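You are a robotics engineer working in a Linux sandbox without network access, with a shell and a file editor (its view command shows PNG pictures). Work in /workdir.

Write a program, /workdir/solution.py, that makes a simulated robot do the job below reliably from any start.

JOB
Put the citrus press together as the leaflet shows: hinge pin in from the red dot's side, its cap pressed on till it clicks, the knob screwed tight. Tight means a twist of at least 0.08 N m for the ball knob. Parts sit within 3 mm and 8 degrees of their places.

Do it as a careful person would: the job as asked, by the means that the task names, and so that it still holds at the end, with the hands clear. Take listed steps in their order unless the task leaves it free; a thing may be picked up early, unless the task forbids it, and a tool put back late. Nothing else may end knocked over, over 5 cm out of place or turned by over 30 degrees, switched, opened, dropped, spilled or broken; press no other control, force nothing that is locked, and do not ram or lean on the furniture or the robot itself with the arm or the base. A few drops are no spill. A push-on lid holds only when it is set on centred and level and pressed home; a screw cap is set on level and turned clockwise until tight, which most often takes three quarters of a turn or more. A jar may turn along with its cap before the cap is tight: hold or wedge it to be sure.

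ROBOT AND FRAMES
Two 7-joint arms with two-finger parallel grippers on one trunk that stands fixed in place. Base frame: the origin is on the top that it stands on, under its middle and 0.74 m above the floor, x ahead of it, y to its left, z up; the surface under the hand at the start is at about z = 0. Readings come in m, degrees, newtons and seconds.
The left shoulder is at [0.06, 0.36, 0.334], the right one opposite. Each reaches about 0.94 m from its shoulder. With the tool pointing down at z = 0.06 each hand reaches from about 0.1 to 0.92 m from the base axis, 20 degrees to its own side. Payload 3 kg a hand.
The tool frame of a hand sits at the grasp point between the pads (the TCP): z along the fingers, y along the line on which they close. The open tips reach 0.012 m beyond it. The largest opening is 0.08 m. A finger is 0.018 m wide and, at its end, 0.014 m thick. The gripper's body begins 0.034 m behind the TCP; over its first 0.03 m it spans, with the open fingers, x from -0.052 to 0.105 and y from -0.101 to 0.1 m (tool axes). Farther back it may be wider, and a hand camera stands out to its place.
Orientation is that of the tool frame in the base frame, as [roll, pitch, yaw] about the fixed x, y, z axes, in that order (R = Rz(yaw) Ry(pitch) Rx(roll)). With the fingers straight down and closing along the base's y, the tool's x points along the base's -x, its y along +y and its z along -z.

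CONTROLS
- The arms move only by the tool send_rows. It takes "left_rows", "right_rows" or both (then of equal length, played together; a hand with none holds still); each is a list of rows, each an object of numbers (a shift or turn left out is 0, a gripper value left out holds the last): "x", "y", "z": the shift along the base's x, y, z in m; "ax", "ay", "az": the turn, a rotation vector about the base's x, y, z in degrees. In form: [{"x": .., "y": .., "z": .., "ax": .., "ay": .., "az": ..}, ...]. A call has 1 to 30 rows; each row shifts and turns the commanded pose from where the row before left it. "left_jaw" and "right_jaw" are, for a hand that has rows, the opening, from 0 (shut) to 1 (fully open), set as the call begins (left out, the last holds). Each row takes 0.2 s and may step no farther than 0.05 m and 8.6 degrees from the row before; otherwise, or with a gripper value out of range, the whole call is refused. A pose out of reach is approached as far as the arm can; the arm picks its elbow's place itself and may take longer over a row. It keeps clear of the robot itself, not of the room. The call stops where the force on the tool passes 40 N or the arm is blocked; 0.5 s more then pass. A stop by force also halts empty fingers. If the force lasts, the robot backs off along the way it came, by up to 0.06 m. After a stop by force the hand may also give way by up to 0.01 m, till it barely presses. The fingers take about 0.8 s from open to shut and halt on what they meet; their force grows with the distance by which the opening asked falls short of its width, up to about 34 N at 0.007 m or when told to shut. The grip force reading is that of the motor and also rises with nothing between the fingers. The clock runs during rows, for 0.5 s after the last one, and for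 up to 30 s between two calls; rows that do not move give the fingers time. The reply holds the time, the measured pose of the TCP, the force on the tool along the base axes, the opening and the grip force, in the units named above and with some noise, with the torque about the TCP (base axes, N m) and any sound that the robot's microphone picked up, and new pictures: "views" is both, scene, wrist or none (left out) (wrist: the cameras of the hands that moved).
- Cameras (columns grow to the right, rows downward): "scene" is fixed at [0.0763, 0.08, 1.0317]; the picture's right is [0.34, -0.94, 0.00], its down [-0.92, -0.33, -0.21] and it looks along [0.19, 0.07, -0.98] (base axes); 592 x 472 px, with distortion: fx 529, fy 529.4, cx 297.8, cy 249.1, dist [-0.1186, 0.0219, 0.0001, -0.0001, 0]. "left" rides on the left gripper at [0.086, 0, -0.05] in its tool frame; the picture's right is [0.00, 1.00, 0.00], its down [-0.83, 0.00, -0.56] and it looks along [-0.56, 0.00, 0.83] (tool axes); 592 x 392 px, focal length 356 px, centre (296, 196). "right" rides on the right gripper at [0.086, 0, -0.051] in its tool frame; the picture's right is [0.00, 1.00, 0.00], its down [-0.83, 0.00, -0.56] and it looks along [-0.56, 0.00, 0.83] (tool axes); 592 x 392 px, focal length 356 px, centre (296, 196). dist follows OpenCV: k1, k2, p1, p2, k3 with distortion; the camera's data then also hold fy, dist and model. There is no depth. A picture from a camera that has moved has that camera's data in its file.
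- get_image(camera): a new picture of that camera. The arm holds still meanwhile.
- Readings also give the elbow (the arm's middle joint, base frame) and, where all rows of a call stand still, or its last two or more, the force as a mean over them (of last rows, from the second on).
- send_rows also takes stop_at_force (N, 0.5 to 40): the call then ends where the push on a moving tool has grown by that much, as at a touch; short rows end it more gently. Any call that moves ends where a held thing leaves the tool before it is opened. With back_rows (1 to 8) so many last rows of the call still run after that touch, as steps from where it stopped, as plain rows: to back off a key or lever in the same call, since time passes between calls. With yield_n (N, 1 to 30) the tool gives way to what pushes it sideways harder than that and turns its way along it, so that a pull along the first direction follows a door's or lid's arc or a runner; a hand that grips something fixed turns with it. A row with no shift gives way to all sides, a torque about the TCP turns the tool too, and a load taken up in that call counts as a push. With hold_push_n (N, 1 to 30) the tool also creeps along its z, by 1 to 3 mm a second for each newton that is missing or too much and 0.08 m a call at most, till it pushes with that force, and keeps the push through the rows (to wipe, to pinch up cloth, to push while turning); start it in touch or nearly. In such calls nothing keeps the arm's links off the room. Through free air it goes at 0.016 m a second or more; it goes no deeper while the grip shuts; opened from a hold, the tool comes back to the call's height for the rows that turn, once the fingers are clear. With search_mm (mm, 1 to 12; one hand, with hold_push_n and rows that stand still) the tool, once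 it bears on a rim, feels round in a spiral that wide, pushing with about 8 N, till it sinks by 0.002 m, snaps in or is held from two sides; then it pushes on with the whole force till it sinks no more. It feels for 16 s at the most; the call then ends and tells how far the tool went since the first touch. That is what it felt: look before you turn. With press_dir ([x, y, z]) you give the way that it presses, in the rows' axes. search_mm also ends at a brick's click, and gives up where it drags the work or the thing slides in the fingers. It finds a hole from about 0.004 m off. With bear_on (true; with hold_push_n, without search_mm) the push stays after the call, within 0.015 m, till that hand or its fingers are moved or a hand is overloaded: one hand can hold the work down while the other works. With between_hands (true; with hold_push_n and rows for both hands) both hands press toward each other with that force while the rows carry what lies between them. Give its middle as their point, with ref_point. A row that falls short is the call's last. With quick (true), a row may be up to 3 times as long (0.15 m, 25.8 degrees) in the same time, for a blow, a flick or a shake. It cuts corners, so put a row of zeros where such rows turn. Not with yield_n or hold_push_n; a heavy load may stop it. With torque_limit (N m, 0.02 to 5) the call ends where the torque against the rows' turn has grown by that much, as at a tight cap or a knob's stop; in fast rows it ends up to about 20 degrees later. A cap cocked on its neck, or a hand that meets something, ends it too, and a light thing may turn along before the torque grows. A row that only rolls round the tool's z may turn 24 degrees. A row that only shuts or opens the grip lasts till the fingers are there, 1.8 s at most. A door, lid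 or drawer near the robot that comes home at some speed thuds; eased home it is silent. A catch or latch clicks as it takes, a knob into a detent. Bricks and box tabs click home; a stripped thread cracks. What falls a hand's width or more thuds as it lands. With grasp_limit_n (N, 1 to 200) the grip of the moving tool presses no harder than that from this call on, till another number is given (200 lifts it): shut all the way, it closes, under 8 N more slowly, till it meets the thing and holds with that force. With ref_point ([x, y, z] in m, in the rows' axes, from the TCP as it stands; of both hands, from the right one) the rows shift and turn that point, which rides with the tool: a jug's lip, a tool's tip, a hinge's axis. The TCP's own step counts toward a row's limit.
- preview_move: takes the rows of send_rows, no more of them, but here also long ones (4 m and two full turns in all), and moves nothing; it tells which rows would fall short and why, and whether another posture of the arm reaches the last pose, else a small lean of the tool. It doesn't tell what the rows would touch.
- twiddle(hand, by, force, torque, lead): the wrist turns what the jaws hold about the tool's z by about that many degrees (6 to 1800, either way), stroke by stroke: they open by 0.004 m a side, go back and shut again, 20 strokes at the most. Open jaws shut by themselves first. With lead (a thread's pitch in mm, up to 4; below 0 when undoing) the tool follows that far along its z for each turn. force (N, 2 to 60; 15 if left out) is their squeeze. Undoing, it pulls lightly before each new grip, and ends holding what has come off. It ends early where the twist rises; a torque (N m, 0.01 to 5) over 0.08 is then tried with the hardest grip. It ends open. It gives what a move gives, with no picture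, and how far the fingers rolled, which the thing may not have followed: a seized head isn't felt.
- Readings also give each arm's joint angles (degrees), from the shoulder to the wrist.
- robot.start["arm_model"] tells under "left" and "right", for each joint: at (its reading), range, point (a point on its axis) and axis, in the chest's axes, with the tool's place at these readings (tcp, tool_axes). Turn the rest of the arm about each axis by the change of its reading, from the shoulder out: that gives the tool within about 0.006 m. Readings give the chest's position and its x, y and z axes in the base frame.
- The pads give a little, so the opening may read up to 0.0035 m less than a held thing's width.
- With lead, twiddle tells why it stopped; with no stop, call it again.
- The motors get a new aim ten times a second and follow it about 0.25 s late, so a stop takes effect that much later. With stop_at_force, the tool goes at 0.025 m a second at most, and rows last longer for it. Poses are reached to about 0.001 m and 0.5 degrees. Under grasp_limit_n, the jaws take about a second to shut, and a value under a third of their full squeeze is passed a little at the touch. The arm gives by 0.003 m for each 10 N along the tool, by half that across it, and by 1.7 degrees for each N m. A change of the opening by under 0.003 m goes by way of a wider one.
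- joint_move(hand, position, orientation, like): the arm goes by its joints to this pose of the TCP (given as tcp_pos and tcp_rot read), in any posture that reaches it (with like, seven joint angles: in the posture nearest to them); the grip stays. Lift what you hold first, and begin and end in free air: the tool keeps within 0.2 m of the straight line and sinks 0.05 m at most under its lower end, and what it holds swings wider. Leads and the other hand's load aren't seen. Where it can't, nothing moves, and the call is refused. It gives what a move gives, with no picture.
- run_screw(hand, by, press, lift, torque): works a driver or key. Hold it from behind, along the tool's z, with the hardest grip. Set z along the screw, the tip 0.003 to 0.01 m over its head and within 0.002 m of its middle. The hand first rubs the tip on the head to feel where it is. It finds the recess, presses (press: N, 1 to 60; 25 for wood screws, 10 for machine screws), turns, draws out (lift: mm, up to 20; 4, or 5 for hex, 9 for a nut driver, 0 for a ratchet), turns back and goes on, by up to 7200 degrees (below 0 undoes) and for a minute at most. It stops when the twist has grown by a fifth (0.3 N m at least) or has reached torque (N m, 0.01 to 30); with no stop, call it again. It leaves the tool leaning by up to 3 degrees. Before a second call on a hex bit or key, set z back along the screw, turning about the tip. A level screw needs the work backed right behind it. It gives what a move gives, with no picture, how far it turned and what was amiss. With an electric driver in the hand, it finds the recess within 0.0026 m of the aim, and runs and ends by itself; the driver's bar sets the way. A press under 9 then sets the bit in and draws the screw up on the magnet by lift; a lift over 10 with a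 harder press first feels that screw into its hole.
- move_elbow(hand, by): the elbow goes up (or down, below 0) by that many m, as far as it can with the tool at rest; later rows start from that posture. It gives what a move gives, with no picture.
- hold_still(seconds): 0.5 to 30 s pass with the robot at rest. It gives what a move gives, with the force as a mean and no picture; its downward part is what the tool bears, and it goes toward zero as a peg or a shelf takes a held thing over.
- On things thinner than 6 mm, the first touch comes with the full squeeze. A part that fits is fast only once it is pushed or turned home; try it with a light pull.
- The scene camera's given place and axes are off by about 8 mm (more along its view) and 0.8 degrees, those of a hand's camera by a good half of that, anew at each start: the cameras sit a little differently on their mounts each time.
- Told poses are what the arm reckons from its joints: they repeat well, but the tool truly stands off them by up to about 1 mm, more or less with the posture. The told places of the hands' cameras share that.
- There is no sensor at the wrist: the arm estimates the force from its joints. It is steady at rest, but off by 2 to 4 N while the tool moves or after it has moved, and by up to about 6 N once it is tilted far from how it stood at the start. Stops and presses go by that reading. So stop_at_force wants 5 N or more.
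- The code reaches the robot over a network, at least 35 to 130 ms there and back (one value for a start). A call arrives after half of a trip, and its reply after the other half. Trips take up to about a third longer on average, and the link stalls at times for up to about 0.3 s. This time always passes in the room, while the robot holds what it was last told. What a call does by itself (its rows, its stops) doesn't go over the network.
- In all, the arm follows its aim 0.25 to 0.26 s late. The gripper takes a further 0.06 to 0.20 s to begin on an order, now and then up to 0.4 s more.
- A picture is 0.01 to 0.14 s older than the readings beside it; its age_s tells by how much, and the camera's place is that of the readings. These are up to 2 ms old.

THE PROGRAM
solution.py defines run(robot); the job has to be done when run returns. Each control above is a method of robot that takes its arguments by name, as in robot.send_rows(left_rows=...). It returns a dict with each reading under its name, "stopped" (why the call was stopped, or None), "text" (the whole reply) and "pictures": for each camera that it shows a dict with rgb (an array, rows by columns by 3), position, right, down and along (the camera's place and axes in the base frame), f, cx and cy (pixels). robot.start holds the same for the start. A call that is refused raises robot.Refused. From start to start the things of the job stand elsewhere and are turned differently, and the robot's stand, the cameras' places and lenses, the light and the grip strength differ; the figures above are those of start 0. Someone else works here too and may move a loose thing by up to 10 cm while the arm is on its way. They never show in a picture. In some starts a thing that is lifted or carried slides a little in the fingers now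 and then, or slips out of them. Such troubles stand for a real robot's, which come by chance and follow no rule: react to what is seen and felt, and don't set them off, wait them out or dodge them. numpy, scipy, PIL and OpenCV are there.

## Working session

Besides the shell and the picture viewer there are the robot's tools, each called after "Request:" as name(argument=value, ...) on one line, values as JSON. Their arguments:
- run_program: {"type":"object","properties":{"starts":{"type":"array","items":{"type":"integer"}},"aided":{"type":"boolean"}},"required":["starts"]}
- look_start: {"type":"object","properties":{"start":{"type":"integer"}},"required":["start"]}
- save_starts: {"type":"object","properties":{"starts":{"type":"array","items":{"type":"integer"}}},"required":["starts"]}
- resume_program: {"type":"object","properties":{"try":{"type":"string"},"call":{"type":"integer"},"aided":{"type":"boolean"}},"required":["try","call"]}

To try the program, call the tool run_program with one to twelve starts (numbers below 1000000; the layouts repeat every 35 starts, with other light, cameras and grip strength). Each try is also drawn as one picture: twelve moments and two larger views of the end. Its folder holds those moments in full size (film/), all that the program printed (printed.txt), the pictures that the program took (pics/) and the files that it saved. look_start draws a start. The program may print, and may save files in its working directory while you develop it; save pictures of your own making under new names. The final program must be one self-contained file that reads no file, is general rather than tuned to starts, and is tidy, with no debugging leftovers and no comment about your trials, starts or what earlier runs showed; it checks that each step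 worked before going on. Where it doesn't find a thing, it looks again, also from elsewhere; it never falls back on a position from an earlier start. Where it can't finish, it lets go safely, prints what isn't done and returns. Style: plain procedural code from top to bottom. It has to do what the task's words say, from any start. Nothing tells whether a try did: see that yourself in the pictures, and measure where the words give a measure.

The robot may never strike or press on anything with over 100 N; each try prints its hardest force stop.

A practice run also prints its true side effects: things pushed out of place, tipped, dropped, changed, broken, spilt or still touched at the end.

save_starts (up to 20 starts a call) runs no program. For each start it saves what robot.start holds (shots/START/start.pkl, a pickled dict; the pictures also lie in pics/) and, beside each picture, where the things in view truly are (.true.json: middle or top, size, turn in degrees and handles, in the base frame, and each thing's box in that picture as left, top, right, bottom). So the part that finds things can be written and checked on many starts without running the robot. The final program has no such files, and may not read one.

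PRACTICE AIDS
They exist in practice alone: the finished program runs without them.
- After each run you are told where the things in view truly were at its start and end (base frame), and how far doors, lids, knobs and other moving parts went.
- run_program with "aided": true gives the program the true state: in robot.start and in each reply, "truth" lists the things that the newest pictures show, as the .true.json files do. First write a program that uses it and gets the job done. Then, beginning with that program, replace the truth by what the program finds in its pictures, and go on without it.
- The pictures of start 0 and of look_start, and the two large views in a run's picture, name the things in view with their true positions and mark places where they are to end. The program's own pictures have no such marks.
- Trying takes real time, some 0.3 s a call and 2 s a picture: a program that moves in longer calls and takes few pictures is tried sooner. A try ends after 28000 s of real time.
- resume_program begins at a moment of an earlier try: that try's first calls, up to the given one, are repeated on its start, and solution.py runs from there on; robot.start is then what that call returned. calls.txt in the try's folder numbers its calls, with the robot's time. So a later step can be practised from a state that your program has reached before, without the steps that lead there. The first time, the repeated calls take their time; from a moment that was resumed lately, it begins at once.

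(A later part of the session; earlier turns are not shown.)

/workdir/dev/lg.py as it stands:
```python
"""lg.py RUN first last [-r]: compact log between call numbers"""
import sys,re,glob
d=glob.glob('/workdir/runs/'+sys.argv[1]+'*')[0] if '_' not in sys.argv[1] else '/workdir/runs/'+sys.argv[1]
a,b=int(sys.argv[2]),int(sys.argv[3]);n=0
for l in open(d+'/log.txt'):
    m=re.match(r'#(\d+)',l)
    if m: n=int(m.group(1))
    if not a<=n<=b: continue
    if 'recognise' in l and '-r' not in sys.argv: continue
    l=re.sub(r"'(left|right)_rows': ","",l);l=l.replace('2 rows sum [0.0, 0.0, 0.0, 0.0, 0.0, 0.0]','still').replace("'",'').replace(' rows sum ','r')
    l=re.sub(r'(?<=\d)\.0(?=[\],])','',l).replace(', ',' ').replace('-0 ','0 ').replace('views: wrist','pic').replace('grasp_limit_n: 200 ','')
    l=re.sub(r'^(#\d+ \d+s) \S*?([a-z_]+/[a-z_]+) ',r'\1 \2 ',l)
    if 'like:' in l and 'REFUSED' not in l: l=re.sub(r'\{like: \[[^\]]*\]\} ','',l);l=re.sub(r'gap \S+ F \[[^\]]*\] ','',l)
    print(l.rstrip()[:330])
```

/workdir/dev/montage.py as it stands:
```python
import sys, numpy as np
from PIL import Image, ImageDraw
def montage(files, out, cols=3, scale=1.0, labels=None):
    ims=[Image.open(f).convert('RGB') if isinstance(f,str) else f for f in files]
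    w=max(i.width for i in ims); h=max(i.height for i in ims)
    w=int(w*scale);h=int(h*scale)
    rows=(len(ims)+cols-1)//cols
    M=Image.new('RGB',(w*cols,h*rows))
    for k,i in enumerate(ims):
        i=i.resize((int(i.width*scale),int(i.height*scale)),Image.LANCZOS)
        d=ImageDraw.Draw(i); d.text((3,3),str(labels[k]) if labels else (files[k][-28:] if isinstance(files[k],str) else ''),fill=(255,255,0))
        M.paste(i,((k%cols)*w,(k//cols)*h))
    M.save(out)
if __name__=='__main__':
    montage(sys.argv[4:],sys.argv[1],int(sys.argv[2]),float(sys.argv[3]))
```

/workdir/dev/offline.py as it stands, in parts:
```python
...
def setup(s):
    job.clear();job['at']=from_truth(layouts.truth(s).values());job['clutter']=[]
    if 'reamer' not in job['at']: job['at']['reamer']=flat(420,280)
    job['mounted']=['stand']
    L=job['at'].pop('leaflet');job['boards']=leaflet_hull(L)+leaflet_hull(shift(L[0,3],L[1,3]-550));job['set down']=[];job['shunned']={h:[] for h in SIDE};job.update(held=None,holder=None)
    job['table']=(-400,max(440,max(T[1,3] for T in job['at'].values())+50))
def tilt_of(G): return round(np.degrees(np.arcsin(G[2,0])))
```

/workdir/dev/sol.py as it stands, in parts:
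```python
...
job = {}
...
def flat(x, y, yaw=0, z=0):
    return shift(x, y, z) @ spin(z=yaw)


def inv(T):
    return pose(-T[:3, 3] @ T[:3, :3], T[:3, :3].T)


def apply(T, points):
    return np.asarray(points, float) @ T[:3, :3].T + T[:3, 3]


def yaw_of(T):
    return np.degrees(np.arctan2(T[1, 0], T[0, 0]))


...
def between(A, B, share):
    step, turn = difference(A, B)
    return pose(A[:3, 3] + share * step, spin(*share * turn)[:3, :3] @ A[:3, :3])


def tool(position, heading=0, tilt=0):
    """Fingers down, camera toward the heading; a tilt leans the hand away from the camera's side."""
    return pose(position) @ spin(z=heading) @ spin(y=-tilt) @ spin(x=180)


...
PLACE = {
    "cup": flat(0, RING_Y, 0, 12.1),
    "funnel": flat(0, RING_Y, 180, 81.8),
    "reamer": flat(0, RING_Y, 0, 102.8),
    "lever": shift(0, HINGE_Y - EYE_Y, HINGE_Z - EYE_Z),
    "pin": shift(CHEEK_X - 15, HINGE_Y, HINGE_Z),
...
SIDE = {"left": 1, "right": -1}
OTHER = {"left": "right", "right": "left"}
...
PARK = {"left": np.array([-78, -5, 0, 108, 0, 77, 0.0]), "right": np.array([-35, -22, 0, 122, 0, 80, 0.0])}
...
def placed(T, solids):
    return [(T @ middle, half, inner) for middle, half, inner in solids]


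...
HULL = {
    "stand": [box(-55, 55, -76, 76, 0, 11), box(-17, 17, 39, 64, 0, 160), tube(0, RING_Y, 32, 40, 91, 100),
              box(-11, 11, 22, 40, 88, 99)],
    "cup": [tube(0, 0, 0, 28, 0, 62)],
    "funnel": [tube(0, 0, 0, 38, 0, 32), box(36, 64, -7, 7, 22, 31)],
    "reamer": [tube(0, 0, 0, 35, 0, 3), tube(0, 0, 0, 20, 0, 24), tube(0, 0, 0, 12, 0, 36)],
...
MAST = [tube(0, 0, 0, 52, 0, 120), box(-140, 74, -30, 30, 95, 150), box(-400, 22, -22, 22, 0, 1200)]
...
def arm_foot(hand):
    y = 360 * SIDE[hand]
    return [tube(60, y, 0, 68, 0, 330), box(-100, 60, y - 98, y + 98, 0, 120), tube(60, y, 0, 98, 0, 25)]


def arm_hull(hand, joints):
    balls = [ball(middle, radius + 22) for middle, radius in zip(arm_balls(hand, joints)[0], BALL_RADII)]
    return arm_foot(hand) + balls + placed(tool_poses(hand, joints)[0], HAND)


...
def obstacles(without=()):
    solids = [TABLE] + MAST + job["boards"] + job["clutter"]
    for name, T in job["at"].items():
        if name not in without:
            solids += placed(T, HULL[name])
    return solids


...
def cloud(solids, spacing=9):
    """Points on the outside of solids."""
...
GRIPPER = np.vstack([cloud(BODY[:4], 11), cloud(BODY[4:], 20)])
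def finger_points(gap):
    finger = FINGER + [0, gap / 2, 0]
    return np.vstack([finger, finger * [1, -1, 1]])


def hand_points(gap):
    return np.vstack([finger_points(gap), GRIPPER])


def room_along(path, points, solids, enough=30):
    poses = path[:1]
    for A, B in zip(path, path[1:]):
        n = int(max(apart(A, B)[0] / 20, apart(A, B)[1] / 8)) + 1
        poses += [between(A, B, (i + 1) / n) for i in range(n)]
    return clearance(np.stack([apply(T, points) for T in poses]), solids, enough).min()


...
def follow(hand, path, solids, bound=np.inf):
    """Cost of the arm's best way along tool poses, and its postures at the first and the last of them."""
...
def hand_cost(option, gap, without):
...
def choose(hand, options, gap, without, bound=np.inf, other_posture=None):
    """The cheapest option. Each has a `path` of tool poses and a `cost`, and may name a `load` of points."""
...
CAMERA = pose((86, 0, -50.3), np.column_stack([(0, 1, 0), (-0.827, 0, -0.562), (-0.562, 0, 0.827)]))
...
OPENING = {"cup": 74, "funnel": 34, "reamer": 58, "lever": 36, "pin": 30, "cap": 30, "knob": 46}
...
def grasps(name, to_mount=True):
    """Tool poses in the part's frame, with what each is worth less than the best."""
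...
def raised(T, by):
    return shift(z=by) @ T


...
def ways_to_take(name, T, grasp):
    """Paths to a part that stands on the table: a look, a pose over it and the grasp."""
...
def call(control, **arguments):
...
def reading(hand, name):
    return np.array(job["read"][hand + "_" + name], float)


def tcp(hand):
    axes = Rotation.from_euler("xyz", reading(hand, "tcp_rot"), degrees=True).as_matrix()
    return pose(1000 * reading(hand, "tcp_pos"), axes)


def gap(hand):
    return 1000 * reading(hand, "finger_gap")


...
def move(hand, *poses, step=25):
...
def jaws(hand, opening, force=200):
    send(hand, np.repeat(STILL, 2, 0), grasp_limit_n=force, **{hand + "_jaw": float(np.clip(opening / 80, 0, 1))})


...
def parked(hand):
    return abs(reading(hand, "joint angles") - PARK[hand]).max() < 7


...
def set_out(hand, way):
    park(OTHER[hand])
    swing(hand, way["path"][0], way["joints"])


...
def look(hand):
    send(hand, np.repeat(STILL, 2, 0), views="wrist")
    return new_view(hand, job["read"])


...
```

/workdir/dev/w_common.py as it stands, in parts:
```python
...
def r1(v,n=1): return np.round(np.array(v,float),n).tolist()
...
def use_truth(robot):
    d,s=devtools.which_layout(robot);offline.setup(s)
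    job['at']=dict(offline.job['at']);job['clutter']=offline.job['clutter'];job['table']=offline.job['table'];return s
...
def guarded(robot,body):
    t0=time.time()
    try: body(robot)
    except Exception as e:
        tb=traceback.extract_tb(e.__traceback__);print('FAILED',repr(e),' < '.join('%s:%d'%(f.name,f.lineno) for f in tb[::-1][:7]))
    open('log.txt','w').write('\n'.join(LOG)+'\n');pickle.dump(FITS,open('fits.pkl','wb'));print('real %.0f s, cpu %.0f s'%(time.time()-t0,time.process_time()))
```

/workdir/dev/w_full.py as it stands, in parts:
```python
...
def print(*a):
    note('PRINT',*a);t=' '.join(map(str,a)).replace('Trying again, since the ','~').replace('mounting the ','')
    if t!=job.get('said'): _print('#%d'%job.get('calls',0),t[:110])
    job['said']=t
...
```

```bash
cd /workdir/dev; cat > t_lay.py <<'EOF'
from offline import *
import sys
from PIL import Image,ImageDraw
from montage import montage
def picture(s=None,k=0.45,extra=()):
    if s is not None: setup(s)
    W,H=int(1250*k),int(700*k);im=Image.new('RGB',(W,H),(225,200,160));d=ImageDraw.Draw(im)
    P=lambda p:((850-p[1])*k,(650-p[0])*k)
    def solid(so,col):
        pts=cloud([so],max(6,so[1].max()/6));h=cv2.convexHull(pts[:,:2].astype(np.float32))[:,0];d.polygon([P(p) for p in h],fill=col,outline=(0,0,0))
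    for so in job['boards']:
        if so[1].max()<500: solid(so,(250,250,250))
    for so in MAST+arm_foot('left')+arm_foot('right'): solid(so,(150,150,150))
    for so in job['clutter']: solid(so,(120,80,40))
    col=dict(stand=(40,130,60),cup=(200,220,255),funnel=(180,180,200),reamer=(240,210,0),lever=(170,170,170),pin=(255,255,255),cap=(0,0,0),knob=(220,0,0),rest=(160,110,60))
    for n in sorted(job['at'],key=lambda n:n!='rest'):
        for so in placed(job['at'][n],HULL[n]): solid(so,col[n])
    r=P(apply(job['at']['stand'],(36,52,0)));d.ellipse([r[0]-4,r[1]-4,r[0]+4,r[1]+4],fill=(255,0,0))
    for so in extra: solid(so,None)
    return im
if __name__=='__main__':
    S=[int(a) for a in sys.argv[1:]] or layouts.STARTS
    montage([picture(s,0.36) for s in S],'m1.png',4,1,[str(s) for s in S])
EOF
python3 t_lay.py 0 5 8 9 10 12 15 20 21 24 28 31 32 34 1 2
```

```text
(no output)
```

View /workdir/dev/m1.png

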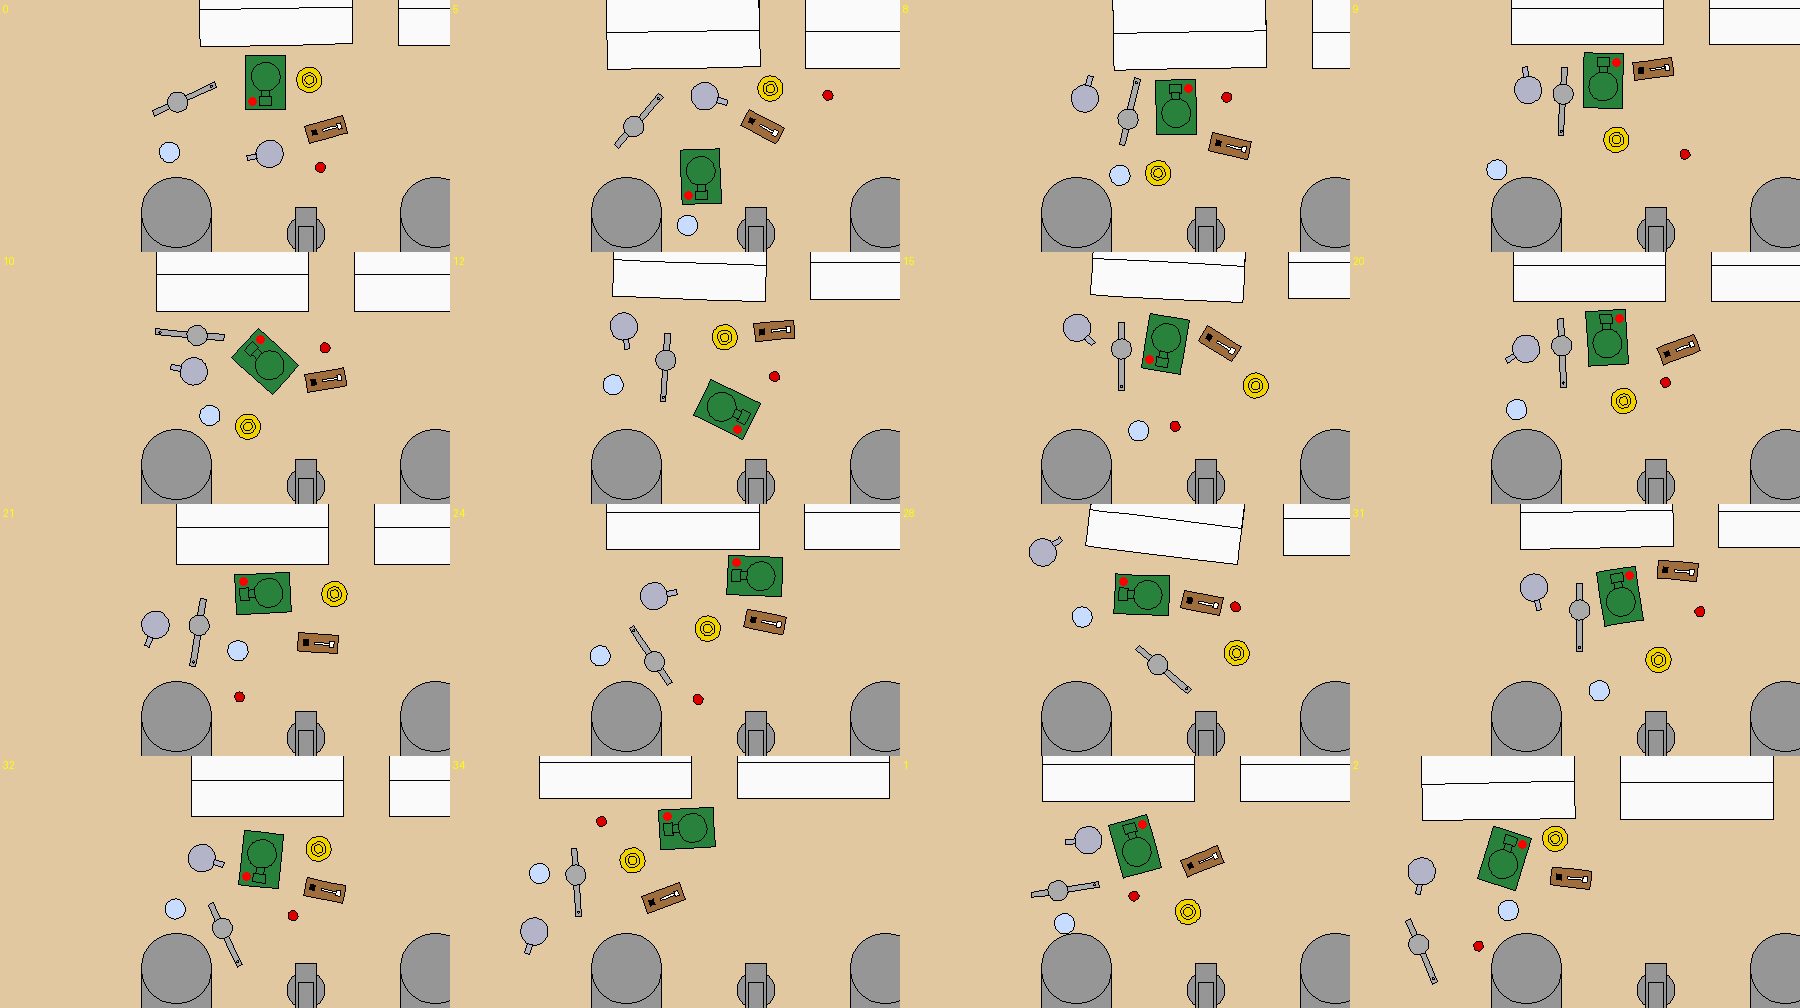

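```bash
cd /workdir/dev; cat > w_drag.py <<'EOF'
def body(robot):
    job.clear()
    job.update({"set down": []}, robot=robot, read=robot.start, heard="", at={}, boards=[], clutter=[], held=None,
               holder=None, mounted=["stand"], undone=[], eye={hand: inv(CAMERA) for hand in SIDE})
    job["sent"] = {hand: tcp(hand) for hand in SIDE}
    job["shunned"] = {hand: [] for hand in SIDE}
    job["trail"] = {hand: [raised(tcp(hand), max(0, 360 - tcp(hand)[2, 3]))] for hand in SIDE}
    use_truth(robot);job['boards']=offline.job['boards']
    S=job['at']['stand'];goal=flat(320,60,yaw_of(S)+55)
    opts=[]
    for h in (90,270):
        g=tool((0,52,140),h,0);opts.append(dict(cost=0,g=g,path=[raised(S@g,80),S@g,goal@g,raised(goal@g,80)]))
    way=min(filter(None,[choose(hand,opts,60,['stand']) for hand in SIDE]),key=lambda w:w['cost']);hand=way['hand']
    set_out(hand,way);jaws(hand,60);move(hand,way['path'][1]);jaws(hand,0);print(gap(hand),reading(hand,'ft_force'))
    move(hand,raised(way['path'][1],4),step=2);call('hold_still',seconds=1);print('lift',reading(hand,'ft_force'),reading(hand,'ft_torque'));look(hand)
    move(hand,raised(way['path'][1],15),step=2);call('hold_still',seconds=1);print('lift',reading(hand,'ft_force'),reading(hand,'ft_torque'));look(hand)
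    move(hand,raised(way['path'][2],15),step=8);print(reading(hand,'ft_force'));look(hand)
    move(hand,way['path'][2],step=2);print(reading(hand,'ft_force'))
    jaws(hand,60);move(hand,way['path'][3]);look(hand);print(_xy(goal))
def _xy(T): return r1([*T[:3,3],yaw_of(T)],1)
def run(robot): guarded(robot,body)
EOF
cat build.py; cat devtools.py; python3 build.py w_drag.py
```

```text
import glob,sys
src='\n'.join(open(f).read().rstrip('\n')+'\n' for f in sorted(glob.glob('/workdir/dev/src/*.py')))
open('/workdir/dev/sol.py','w').write(src)
if len(sys.argv)>1:
    extra='' if sys.argv[1]=='final' else '\n\n'+open('/workdir/dev/w_common.py').read()+open('/workdir/dev/'+sys.argv[1]).read()
    open('/workdir/solution.py','w').write(src+extra)
"""Helpers for practice runs: truth, logs."""
import sys,pickle,numpy as np,os,time
sys.path.insert(0,'/workdir/dev')
import layouts
def which_layout(robot):
    T={t['name']:t for t in robot.start['truth']};best=None
    for s in layouts.STARTS:
        L=layouts.truth(s);d=[np.linalg.norm(np.array(L[n]['centre'])-T[n]['centre']) for n in T if n in L]
        if d and(best is None or np.median(d)<best[0]): best=(np.median(d),s)
    return best
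def slim(view): return {k:(v.astype(np.uint8) if k=='rgb' else v) for k,v in view.items() if k not in('layers','edge_maps')}
```

Request:
run_program(starts=[34])

```text
start 34: the program ran to its end; ended at 0 s after 0 calls; force stops 0; side effects: none; picture: runs/034_start34/film.png
truly, at the start (base frame, m): green press stand middle [0.449, 0.192, 0.08], turned 3.0 degrees; juice cup middle [0.324, 0.601, 0.031], turned 0.0 degrees; juice funnel middle [0.15, 0.62, 0.016], turned 161.0 degrees; reamer cone middle [0.36, 0.343, 0.018], turned -98.0 degrees; press lever middle [0.299, 0.499, 0.031], turned -86.0 degrees; hinge pin middle [0.261, 0.24, 0.02], turned -59.0 degrees; pin cap middle [0.243, 0.289, 0.02], turned 87.0 degrees; ball knob middle [0.468, 0.429, 0.015], turned -48.0 degrees; salt mill leaflet middle [0.624, -0.21, 0.133], turned -90.0 degrees; citrus press leaflet middle [0.629, 0.39, 0.133], turned -90.0 degrees; hexagon drive nut middle [0.41, 0.0, 0.007], turned -80.0 degrees; pin rest middle [0.255, 0.257, 0.01], turned -70.0 degrees; brass band middle [0.43, -0.085, 0.004], turned -90.0 degrees; guide bush middle [0.32, 0.0, 0.009], turned -90.0 degrees; burr ring middle [0.335, -0.08, 0.014], turned -55.0 degrees
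truly, at the end (base frame, m): green press stand middle [0.449, 0.192, 0.08], turned 3.0 degrees; juice cup middle [0.324, 0.601, 0.031], turned 0.0 degrees; juice funnel middle [0.15, 0.62, 0.016], turned 161.0 degrees; reamer cone middle [0.36, 0.343, 0.018], turned -98.0 degrees; press lever middle [0.299, 0.499, 0.031], turned -86.0 degrees; hinge pin middle [0.261, 0.24, 0.02], turned -59.0 degrees; pin cap middle [0.243, 0.289, 0.02], turned 87.0 degrees; ball knob middle [0.468, 0.429, 0.015], turned -48.0 degrees; salt mill leaflet middle [0.624, -0.21, 0.133], turned -90.0 degrees; citrus press leaflet middle [0.629, 0.39, 0.133], turned -90.0 degrees; hexagon drive nut middle [0.41, 0.0, 0.007], turned -80.0 degrees; pin rest middle [0.255, 0.257, 0.01], turned -70.0 degrees; brass band middle [0.43, -0.085, 0.004], turned -90.0 degrees; guide bush middle [0.32, 0.0, 0.009], turned -90.0 degrees; burr ring middle [0.335, -0.08, 0.014], turned -55.0 degrees
FAILED KeyError('truth') which_layout:6 < use_truth:1838 < body:1859 < guarded:1848
real 0 s, cpu 1 s
```

Request:
run_program(starts=[34], aided=true)

```text
start 34: the program ran to its end; ended at 0 s after 0 calls; force stops 0; side effects: none; picture: runs/035_start34/film.png
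truly, at the start (base frame, m): green press stand middle [0.449, 0.192, 0.08], turned 3.0 degrees; juice cup middle [0.324, 0.601, 0.031], turned 0.0 degrees; juice funnel middle [0.15, 0.62, 0.016], turned 161.0 degrees; reamer cone middle [0.36, 0.343, 0.018], turned -98.0 degrees; press lever middle [0.299, 0.499, 0.031], turned -86.0 degrees; hinge pin middle [0.261, 0.24, 0.02], turned -59.0 degrees; pin cap middle [0.243, 0.289, 0.02], turned 87.0 degrees; ball knob middle [0.468, 0.429, 0.015], turned -48.0 degrees; salt mill leaflet middle [0.624, -0.21, 0.133], turned -90.0 degrees; citrus press leaflet middle [0.629, 0.39, 0.133], turned -90.0 degrees; hexagon drive nut middle [0.41, 0.0, 0.007], turned -80.0 degrees; pin rest middle [0.255, 0.257, 0.01], turned -70.0 degrees; brass band middle [0.43, -0.085, 0.004], turned -90.0 degrees; guide bush middle [0.32, 0.0, 0.009], turned -90.0 degrees; burr ring middle [0.335, -0.08, 0.014], turned -55.0 degrees
truly, at the end (base frame, m): green press stand middle [0.449, 0.192, 0.08], turned 3.0 degrees; juice cup middle [0.324, 0.601, 0.031], turned 0.0 degrees; juice funnel middle [0.15, 0.62, 0.016], turned 161.0 degrees; reamer cone middle [0.36, 0.343, 0.018], turned -98.0 degrees; press lever middle [0.299, 0.499, 0.031], turned -86.0 degrees; hinge pin middle [0.261, 0.24, 0.02], turned -59.0 degrees; pin cap middle [0.243, 0.289, 0.02], turned 87.0 degrees; ball knob middle [0.468, 0.429, 0.015], turned -48.0 degrees; salt mill leaflet middle [0.624, -0.21, 0.133], turned -90.0 degrees; citrus press leaflet middle [0.629, 0.39, 0.133], turned -90.0 degrees; hexagon drive nut middle [0.41, 0.0, 0.007], turned -80.0 degrees; pin rest middle [0.255, 0.257, 0.01], turned -70.0 degrees; brass band middle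 [0.43, -0.085, 0.004], turned -90.0 degrees; guide bush middle [0.32, 0.0, 0.009], turned -90.0 degrees; burr ring middle [0.335, -0.08, 0.014], turned -55.0 degrees
FAILED ValueError('min() iterable argument is empty') body:1864 < guarded:1848
real 0 s, cpu 1 s
```

```bash
cd /workdir/dev; sed -i 's/path=\[raised(S@g,80),S@g,goal@g,raised(goal@g,80)\]/path=[raised(S@g,80),S@g,between(S@g,goal@g,.33),between(S@g,goal@g,.66),goal@g,raised(goal@g,80)]/; s/way\[.path.\]\[2\]/way["path"][4]/g; s/way\[.path.\]\[3\]/way["path"][5]/g' w_drag.py; python3 build.py w_drag.py; python3 - <<'EOF'
from offline import *
setup(34)
S=job['at']['stand'];goal=flat(320,60,yaw_of(S)+55)
for h in (90,270):
    g=tool((0,52,140),h,0);o=dict(cost=0,g=g,path=[raised(S@g,80),S@g,between(S@g,goal@g,.33),between(S@g,goal@g,.66),goal@g,raised(goal@g,80)])
    print(h,hand_cost(o,60,['stand']),[(choose(hand,[o],60,['stand']) or {}).get('cost') for hand in SIDE])
EOF
```

```text
90 0.0 [np.float64(1.7060696762339944), None]
270 0.0 [np.float64(3.7061974694528286), np.float64(0.6166207232648347)]
```

Request:
run_program(starts=[34], aided=true)

```text
start 34: the program ran to its end; ended at 28 s after 14 calls; force stops 0; side effects: none; picture: runs/036_start34/film.png
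truly, at the start (base frame, m): green press stand middle [0.449, 0.192, 0.08], turned 3.0 degrees; juice cup middle [0.324, 0.601, 0.031], turned 0.0 degrees; juice funnel middle [0.15, 0.62, 0.016], turned 161.0 degrees; reamer cone middle [0.36, 0.343, 0.018], turned -98.0 degrees; press lever middle [0.299, 0.499, 0.031], turned -86.0 degrees; hinge pin middle [0.261, 0.24, 0.02], turned -59.0 degrees; pin cap middle [0.243, 0.289, 0.02], turned 87.0 degrees; ball knob middle [0.468, 0.429, 0.015], turned -48.0 degrees; salt mill leaflet middle [0.624, -0.21, 0.133], turned -90.0 degrees; citrus press leaflet middle [0.629, 0.39, 0.133], turned -90.0 degrees; hexagon drive nut middle [0.41, 0.0, 0.007], turned -80.0 degrees; pin rest middle [0.255, 0.257, 0.01], turned -70.0 degrees; brass band middle [0.43, -0.085, 0.004], turned -90.0 degrees; guide bush middle [0.32, 0.0, 0.009], turned -90.0 degrees; burr ring middle [0.335, -0.08, 0.014], turned -55.0 degrees
truly, at the end (base frame, m): green press stand middle [0.35, 0.113, 0.08], turned 49.0 degrees; juice cup middle [0.324, 0.601, 0.031], turned 0.0 degrees; juice funnel middle [0.15, 0.62, 0.016], turned 161.0 degrees; reamer cone middle [0.36, 0.343, 0.018], turned -98.0 degrees; press lever middle [0.299, 0.499, 0.031], turned -86.0 degrees; hinge pin middle [0.261, 0.24, 0.02], turned -59.0 degrees; pin cap middle [0.243, 0.289, 0.02], turned 87.0 degrees; ball knob middle [0.468, 0.429, 0.015], turned -48.0 degrees; guide bush middle [0.32, 0.0, 0.009], turned -90.0 degrees; pin rest middle [0.255, 0.257, 0.01], turned -70.0 degrees; burr ring middle [0.335, -0.08, 0.014], turned -55.0 degrees; brass band middle [0.43, -0.085, 0.004], turned -90.0 degrees; mill foot middle [0.34, -0.18, 0.015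], turned -90.0 degrees
33.0 [0.8 0.7 3.5]
lift [ 0.3  0.4 -7.6] [0.01 0.09 0.01]
lift [-9.5 -1.2 -4.1] [0.12 0.46 0.11]
FAILED Trouble('the right hand was stopped: stopped in row 30 (right hand): the held thing left the tool; the commanded pose is now the measured one') move:820 < body:1868 < guarded:1848
real 37 s, cpu 1 s
```

```bash
cd /workdir/dev; python3 lg.py 036_start34 0 20 | cut -c1-220; python3 - <<'EOF'
from PIL import Image
im=Image.open('/workdir/runs/036_start34/film.png');print(im.size);im.resize((im.width*3//4,im.height*3//4)).save('/workdir/dev/m2.png')
EOF
```

```text
#1 2s back_out/move l {6r[0 0 81.8 0 0 0]} -> [358.3 484.8 359.8] gap 80.0 F [1.2 0 -0.5]
#2 4s park/swing l -> [334.1 688.4 418.4] J [-50 -24 0 130 0 74 -12]
#3 5s park/swing l -> [170.8 883.7 442.9] J [-76 -5 -1 108 0 77 -0]
#4 8s set_out/swing r -> [445.9 244.2 220.2] J [72 38 -20 82 13 62 -43]
#5 9s body/jaws r {still right_jaw: 0.75} -> [446 244.1 220.1] gap 60.1 F [-1.6 0.4 1.7]
#6 10s body/move r {4r[0.1 -0.1 -80.1 0.1 0 0]} -> [446.2 243.9 140.4] gap 60.1 F [1.4 0.7 3.9]
#7 12s body/jaws r {still right_jaw: 0.0} -> [446 243.7 140.1] gap 33.0 F [0.8 0.7 3.5]
#8 13s body/move r {2r[0 0 3.9 0 0 0]} -> [445.6 243.7 140.2] gap 33.0 F [2.1 3.1 -4.3]
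#9 14s guarded/body r {seconds: 1} -> [445.9 243.5 140.4] gap 33.0 F [0.3 0.4 -7.6]
#10 15s body/look r {still pic} -> [445.9 243.5 140.4] gap 33.0 F [0.2 0.1 -8.1]
#11 18s body/move r {8r[0.7 0.2 14.8 0.2 0 0]} -> [447.3 244.4 154.3] gap 32.5 F [0.4 1.5 -6.8]
#12 20s guarded/body r {seconds: 1} -> [447.3 244.1 154.6] gap 32.5 F [-9.5 -1.2 -4.1]
#13 21s body/look r {still pic} -> [447.7 243.9 154.8] gap 33.0 F [-1.3 1.8 -12.9]
#14 28s body/move r {30r[-171.4 -156.8 0.7 -1.1 -0.6 55]} -> [281.3 91.4 164.4] gap 0.0 F [-1.5 1 2.3] stopped in row 30 (right hand): the held thing left the tool; the commanded pose is now the measured one stopped in r
(1280, 1000)
```

View /workdir/dev/m2.png

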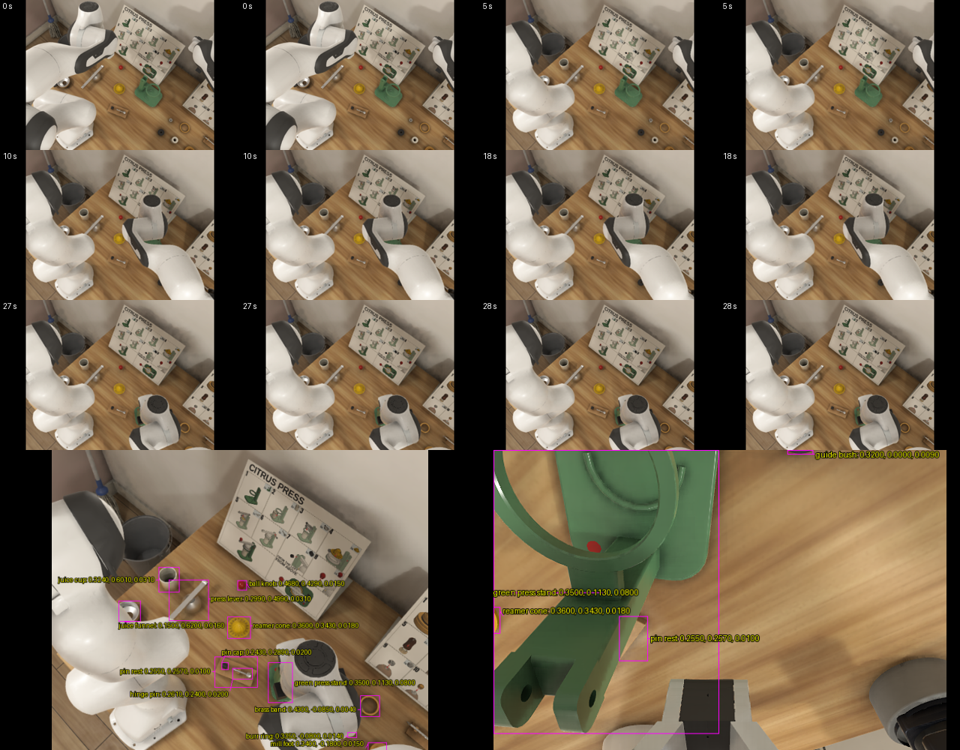

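```bash
cd /workdir/dev; cat > w_drag.py <<'EOF'
def true_stand(hand):
    call('get_image',camera=hand)
    for t in job['read']['truth']:
        if t['name']=='green press stand': return flat(t['centre'][0]*1e3,t['centre'][1]*1e3,t['yaw']),t
def body(robot):
    job.clear()
    job.update({"set down": []}, robot=robot, read=robot.start, heard="", at={}, boards=[], clutter=[], held=None,
               holder=None, mounted=["stand"], undone=[], eye={hand: inv(CAMERA) for hand in SIDE})
    job["sent"] = {hand: tcp(hand) for hand in SIDE}
    job["shunned"] = {hand: [] for hand in SIDE}
    job["trail"] = {hand: [raised(tcp(hand), max(0, 360 - tcp(hand)[2, 3]))] for hand in SIDE}
    use_truth(robot);job['boards']=offline.job['boards']
    for goal,step in [(flat(350,120,58),8),(flat(420,130,-20),8),(flat(350,130,-20),15),(flat(400,190,-90),15),(flat(350,130,-90),4)]:
        S=job['at']['stand'];opts=[]
        for h in (90,270):
            g=tool((0,52,132),h,0);opts.append(dict(cost=0,g=g,path=[raised(S@g,80)]+[between(S,goal,k/4)@g for k in range(5)]+[raised(goal@g,80)]))
        way=min(filter(None,[choose(hand,opts,60,['stand']) for hand in SIDE]),key=lambda w:w['cost']+2*parked(w['hand']));hand=way['hand']
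        set_out(hand,way);jaws(hand,60);move(hand,way['path'][1]);jaws(hand,0);f0=reading(hand,'ft_force')
        for T in way['path'][2:-1]:
            move(hand,T,step=step);print('  ',r1(gap(hand)),r1(reading(hand,'ft_force')-f0),r1(reading(hand,'ft_torque'),2),job['read'].get('heard'))
        jaws(hand,60);move(hand,way['path'][-1]);job['at']['stand'],t=true_stand(hand);print(hand,_xy(goal),_xy(job['at']['stand']),t['centre'])
def _xy(T): return r1([*T[:3,3],yaw_of(T)],1)
def run(robot): guarded(robot,body)
EOF
python3 build.py w_drag.py
```

```text
(no output)
```

Request:
run_program(starts=[34], aided=true)

```text
start 34: the program ran to its end; ended at 23 s after 14 calls; force stops 0; side effects: none; picture: runs/037_start34/film.png
truly, at the start (base frame, m): green press stand middle [0.449, 0.192, 0.08], turned 3.0 degrees; juice cup middle [0.324, 0.601, 0.031], turned 0.0 degrees; juice funnel middle [0.15, 0.62, 0.016], turned 161.0 degrees; reamer cone middle [0.36, 0.343, 0.018], turned -98.0 degrees; press lever middle [0.299, 0.499, 0.031], turned -86.0 degrees; hinge pin middle [0.261, 0.24, 0.02], turned -59.0 degrees; pin cap middle [0.243, 0.289, 0.02], turned 87.0 degrees; ball knob middle [0.468, 0.429, 0.015], turned -48.0 degrees; salt mill leaflet middle [0.624, -0.21, 0.133], turned -90.0 degrees; citrus press leaflet middle [0.629, 0.39, 0.133], turned -90.0 degrees; hexagon drive nut middle [0.41, 0.0, 0.007], turned -80.0 degrees; pin rest middle [0.255, 0.257, 0.01], turned -70.0 degrees; brass band middle [0.43, -0.085, 0.004], turned -90.0 degrees; guide bush middle [0.32, 0.0, 0.009], turned -90.0 degrees; burr ring middle [0.335, -0.08, 0.014], turned -55.0 degrees
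truly, at the end (base frame, m): green press stand middle [0.351, 0.122, 0.08], turned 58.0 degrees; juice cup middle [0.324, 0.601, 0.031], turned 0.0 degrees; juice funnel middle [0.15, 0.62, 0.016], turned 161.0 degrees; reamer cone middle [0.36, 0.343, 0.018], turned -98.0 degrees; press lever middle [0.299, 0.499, 0.031], turned -86.0 degrees; hinge pin middle [0.261, 0.24, 0.02], turned -59.0 degrees; pin cap middle [0.243, 0.289, 0.02], turned 87.0 degrees; ball knob middle [0.468, 0.429, 0.015], turned -48.0 degrees; pin rest middle [0.255, 0.257, 0.01], turned -70.0 degrees; guide bush middle [0.32, 0.0, 0.009], turned -90.0 degrees; burr ring middle [0.335, -0.08, 0.014], turned -55.0 degrees; brass band middle [0.43, -0.085, 0.004], turned -90.0 degrees; citrus press leaflet middle [0.629, 0.39, 0.133], turned -90.0 degrees
   33.0 [-1.4, 5.9, -0.7] [0.02, 0.33, 0.06] None
   33.0 [-0.1, 5.4, -1.3] [0.1, 0.28, 0.26] None
   33.0 [0.8, 5.9, 0.4] [-0.16, 0.09, 0.21] None
   33.0 [0.8, 4.6, -0.3] [0.05, -0.15, 0.17] None
FAILED KeyError('t') call:1825 < true_stand:1853 < body:1872 < guarded:1848
real 30 s, cpu 1 s
```

```bash
cd /workdir/dev; sed -i "s/    call('get_image',camera=hand)/    call('send_rows',**{hand+'_rows':named(STILL)},views='both')/" w_drag.py; python3 build.py w_drag.py; cat > t_takes.py <<'EOF'
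from offline import *
import sys
for s in [int(a) for a in sys.argv[1:]] or layouts.STARTS:
    setup(s);out=[]
    for n in PLACE:
        res=[]
        for wo in ([],['stand']):
            best=99
            for g,c in grasps(n,False):
                takes=ways_to_take(n,job['at'][n],g)
                for hand in SIDE:
                    t=choose(hand,takes,OPENING[n],[n]+wo+job['mounted'][1:]*bool(wo),best)
                    if t: best=t['cost']
            res.append(best)
            if best<6: break
        if res[0]>=6: out.append('%s %.1f/%.1f'%(n,*res))
        job['at'][n]=job['at']['stand']@PLACE[n];job['mounted'].append(n)
    if out: print(s,out,flush=True)
EOF
time python3 t_takes.py
```

```text
1 ['cup 7.0/7.0']
2 ['cup 99.0/2.5']
5 ['cup 99.0/4.2']
6 ['funnel 6.9/6.9']
8 ['lever 6.9/0.5']
9 ['lever 99.0/0.4']
10 ['cap 99.0/0.5']
15 ['lever 99.0/0.4', 'cap 99.0/0.5']
18 ['cap 99.0/0.5']
20 ['lever 99.0/0.5']
24 ['cap 99.0/0.4']
25 ['cap 99.0/0.5']
26 ['knob 6.5/6.5']
27 ['cap 99.0/99.0']
28 ['cap 99.0/0.6']
29 ['cap 99.0/0.4']
30 ['cap 99.0/0.5']
31 ['lever 99.0/0.2', 'cap 99.0/99.0']
32 ['lever 99.0/99.0']
34 ['cap 99.0/99.0']
real	1m33.722s
user	1m28.367s
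sys	0m5.367s
```

Request:
run_program(starts=[34], aided=true)

```text
start 34: the program ran to its end; ended at 86 s after 59 calls; force stops 0; side effects: none; picture: runs/038_start34/film.png
truly, at the start (base frame, m): green press stand middle [0.449, 0.192, 0.08], turned 3.0 degrees; juice cup middle [0.324, 0.601, 0.031], turned 0.0 degrees; juice funnel middle [0.15, 0.62, 0.016], turned 161.0 degrees; reamer cone middle [0.36, 0.343, 0.018], turned -98.0 degrees; press lever middle [0.299, 0.499, 0.031], turned -86.0 degrees; hinge pin middle [0.261, 0.24, 0.02], turned -59.0 degrees; pin cap middle [0.243, 0.289, 0.02], turned 87.0 degrees; ball knob middle [0.468, 0.429, 0.015], turned -48.0 degrees; salt mill leaflet middle [0.624, -0.21, 0.133], turned -90.0 degrees; citrus press leaflet middle [0.629, 0.39, 0.133], turned -90.0 degrees; hexagon drive nut middle [0.41, 0.0, 0.007], turned -80.0 degrees; pin rest middle [0.255, 0.257, 0.01], turned -70.0 degrees; brass band middle [0.43, -0.085, 0.004], turned -90.0 degrees; guide bush middle [0.32, 0.0, 0.009], turned -90.0 degrees; burr ring middle [0.335, -0.08, 0.014], turned -55.0 degrees
truly, at the end (base frame, m): green press stand middle [0.35, 0.129, 0.08], turned -90.0 degrees; juice cup middle [0.324, 0.601, 0.031], turned 0.0 degrees; juice funnel middle [0.15, 0.62, 0.016], turned 161.0 degrees; reamer cone middle [0.36, 0.343, 0.018], turned -98.0 degrees; press lever middle [0.299, 0.499, 0.031], turned -86.0 degrees; hinge pin middle [0.261, 0.24, 0.02], turned -59.0 degrees; pin cap middle [0.243, 0.289, 0.02], turned 87.0 degrees; ball knob middle [0.468, 0.429, 0.015], turned -48.0 degrees; hexagon drive nut middle [0.41, 0.0, 0.007], turned -80.0 degrees; guide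 bush middle [0.32, 0.0, 0.009], turned -90.0 degrees; pin rest middle [0.255, 0.257, 0.01], turned -70.0 degrees; burr ring middle [0.335, -0.08, 0.014], turned -55.0 degrees; brass band middle [0.43, -0.085, 0.004], turned -90.0 degrees; citrus press leaflet middle [0.629, 0.39, 0.133], turned -90.0 degrees; mill foot middle [0.34, -0.18, 0.015], turned -90.0 degrees; salt mill leaflet middle [0.624, -0.21, 0.133], turned -90.0 degrees
   33.0 [2.8, 3.8, -0.6] [0.0, 0.07, -0.06] None
   33.0 [2.5, 4.2, -1.0] [-0.36, 0.08, 0.11] None
   33.0 [3.5, 3.5, -0.6] [0.45, 0.13, 0.16] None
   33.0 [1.0, 0.8, -1.1] [-0.13, -0.25, 0.09] None
right [350.0, 120.0, 0.0, 58.0] [350.0, 119.0, 0.0, 58.0] [0.35, 0.119, 0.08]
   33.0 [-1.7, 1.2, -0.3] [0.0, -0.21, -0.16] None
   33.0 [-1.5, 4.9, -0.5] [-0.47, -0.04, 0.25] None
   33.0 [0.7, 2.3, 0.8] [-0.34, -0.18, 0.23] None
   33.0 [-1.4, -2.1, 0.2] [0.51, 0.02, 0.17] None
right [420.0, 130.0, 0.0, -20.0] [419.0, 129.0, 0.0, -20.0] [0.419, 0.129, 0.08]
   33.0 [4.1, -0.2, 1.1] [0.02, -0.03, 0.21] None
   33.0 [5.0, 0.5, 0.3] [0.25, -0.41, 0.2] None
   33.0 [6.3, -1.3, 6.1] [0.18, -0.65, 0.23] None
   33.0 [8.4, -0.2, 1.8] [-0.07, -0.18, 0.33] None
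right [350.0, 130.0, 0.0, -20.0] [352.0, 130.0, 0.0, -20.0] [0.352, 0.13, 0.08]
   33.0 [-6.9, 0.6, 0.0] [-0.13, 0.3, -0.3] None
   33.0 [-4.2, -2.5, 0.0] [-0.2, -0.1, -0.39] None
   33.0 [-5.1, -1.8, -0.4] [0.07, 0.03, -0.25] None
   33.0 [-0.7, 0.1, 0.3] [0.12, 0.02, -0.05] None
right [400.0, 190.0, 0.0, -90.0] [431.0, 107.0, 0.0, -90.0] [0.431, 0.107, 0.08]
   33.0 [7.9, -2.0, -1.1] [-0.01, 0.43, -0.09] None
   33.0 [10.8, -1.6, 1.1] [0.2, 0.22, -0.16] None
   33.0 [6.0, -0.3, -1.3] [0.4, 0.31, -0.05] None
   33.0 [6.9, -2.5, -1.7] [0.49, 0.24, -0.07] None
right [350.0, 130.0, 0.0, -90.0] [350.0, 129.0, 0.0, -90.0] [0.35, 0.129, 0.08]
real 103 s, cpu 1 s
```

```bash
cd /workdir/dev; cat > t_why.py <<'EOF'
from offline import *
import sys
def why(hand,o,gap,wo):
    idle=arm_hull(OTHER[hand],PARK[OTHER[hand]]);path=o['path'];ob=obstacles(wo)
    names=['table']+['mast']*3+['board']*len(job['boards'])+['clutter']*len(job['clutter'])+[n for n in job['at'] if n not in wo for _ in HULL[n]]
    r=[room_along(path,GRIPPER,[s]) for s in ob];rf=[room_along(path,finger_points(gap),[s]) for s in ob[1:]]
    c=follow(hand,path,ob+idle)
    return '%s body %.0f %s | fingers %.0f %s | idle %.0f | arm %.1f'%(hand,min(r),names[np.argmin(r)],min(rf),names[1+np.argmin(rf)],room_along(path,hand_points(gap),idle+arm_foot(hand),50),c[0])
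if __name__=='__main__':
  for a in sys.argv[1:]:
    s,name=a.split(':');setup(int(s))
    for n in PLACE:
        if n==name: break
        del job['at'][n]
    del job['at']['stand'];print(a,np.round(job['at'][name][:3,3]),round(yaw_of(job['at'][name])))
    for g,c in grasps(name,False):
        for o in ways_to_take(name,job['at'][name],g):
            print('  tilt',tilt_of(g),*[why(h,o,OPENING[name],[name]) for h in SIDE],sep='   ')
EOF
python3 t_why.py 27:cap 31:cap 34:cap 32:lever; python3 t_lay.py 27 31 34 32
```

```text
27:cap [454. 214.  20.] -80
  tilt   0   left body -1 board | fingers 9 rest | idle 50 | arm 0.5   right body -1 board | fingers 9 rest | idle 50 | arm 0.8
  tilt   0   left body -1 board | fingers 9 rest | idle 50 | arm 0.2   right body -1 board | fingers 9 rest | idle 50 | arm 1.8
31:cap [467. -26.  20.] -95
  tilt   0   left body -1 board | fingers 9 rest | idle 50 | arm 1.1   right body -1 board | fingers 9 rest | idle 50 | arm 0.4
  tilt   0   left body -1 board | fingers 9 rest | idle 50 | arm 0.4   right body -1 board | fingers 9 rest | idle 50 | arm 0.9
34:cap [243. 289.  20.] -70
  tilt   0   left body 30 table | fingers 9 rest | idle 40 | arm inf   right body 30 table | fingers 9 rest | idle 10 | arm inf
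  tilt   0   left body 30 table | fingers 9 rest | idle 43 | arm inf   right body 30 table | fingers 9 rest | idle 20 | arm inf
32:lever [153. 224.   0.] -65
  tilt   0   left body 30 table | fingers 30 mast | idle -1 | arm inf   right body 30 table | fingers 30 mast | idle -1 | arm inf
  tilt   0   left body 30 table | fingers 30 mast | idle -1 | arm inf   right body 30 table | fingers 30 mast | idle -1 | arm inf
  tilt   15   left body 30 table | fingers 30 mast | idle -1 | arm inf   right body 30 table | fingers 30 mast | idle -1 | arm inf
  tilt   -15   left body 30 table | fingers 30 mast | idle -1 | arm inf   right body 30 table | fingers 30 mast | idle -1 | arm inf
  tilt   30   left body 30 table | fingers 30 mast | idle -1 | arm inf   right body 30 table | fingers 30 mast | idle -1 | arm inf
  tilt   -30   left body 30 table | fingers 30 mast | idle -1 | arm inf   right body 30 table | fingers 30 mast | idle -1 | arm inf
  tilt   45   left body 30 table | fingers 30 mast | idle -1 | arm inf   right body 30 table | fingers 30 mast | idle -1 | arm inf
  tilt   -45   left body 15 table | fingers 30 mast | idle -1 | arm inf   right body 15 table | fingers 30 mast | idle -1 | arm inf
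  tilt   -15   left body 30 table | fingers 30 mast | idle -1 | arm inf   right body 30 table | fingers 30 mast | idle -1 | arm inf
  tilt   15   left body 30 table | fingers 30 mast | idle -1 | arm inf   right body 30 table | fingers 30 mast | idle -1 | arm inf
  tilt   -30   left body 30 table | fingers 30 mast | idle 5 | arm inf   right body 30 table | fingers 30 mast | idle 3 | arm 2.0
  tilt   30   left body 30 table | fingers 30 mast | idle 5 | arm inf   right body 30 table | fingers 30 mast | idle -1 | arm 2.0
```

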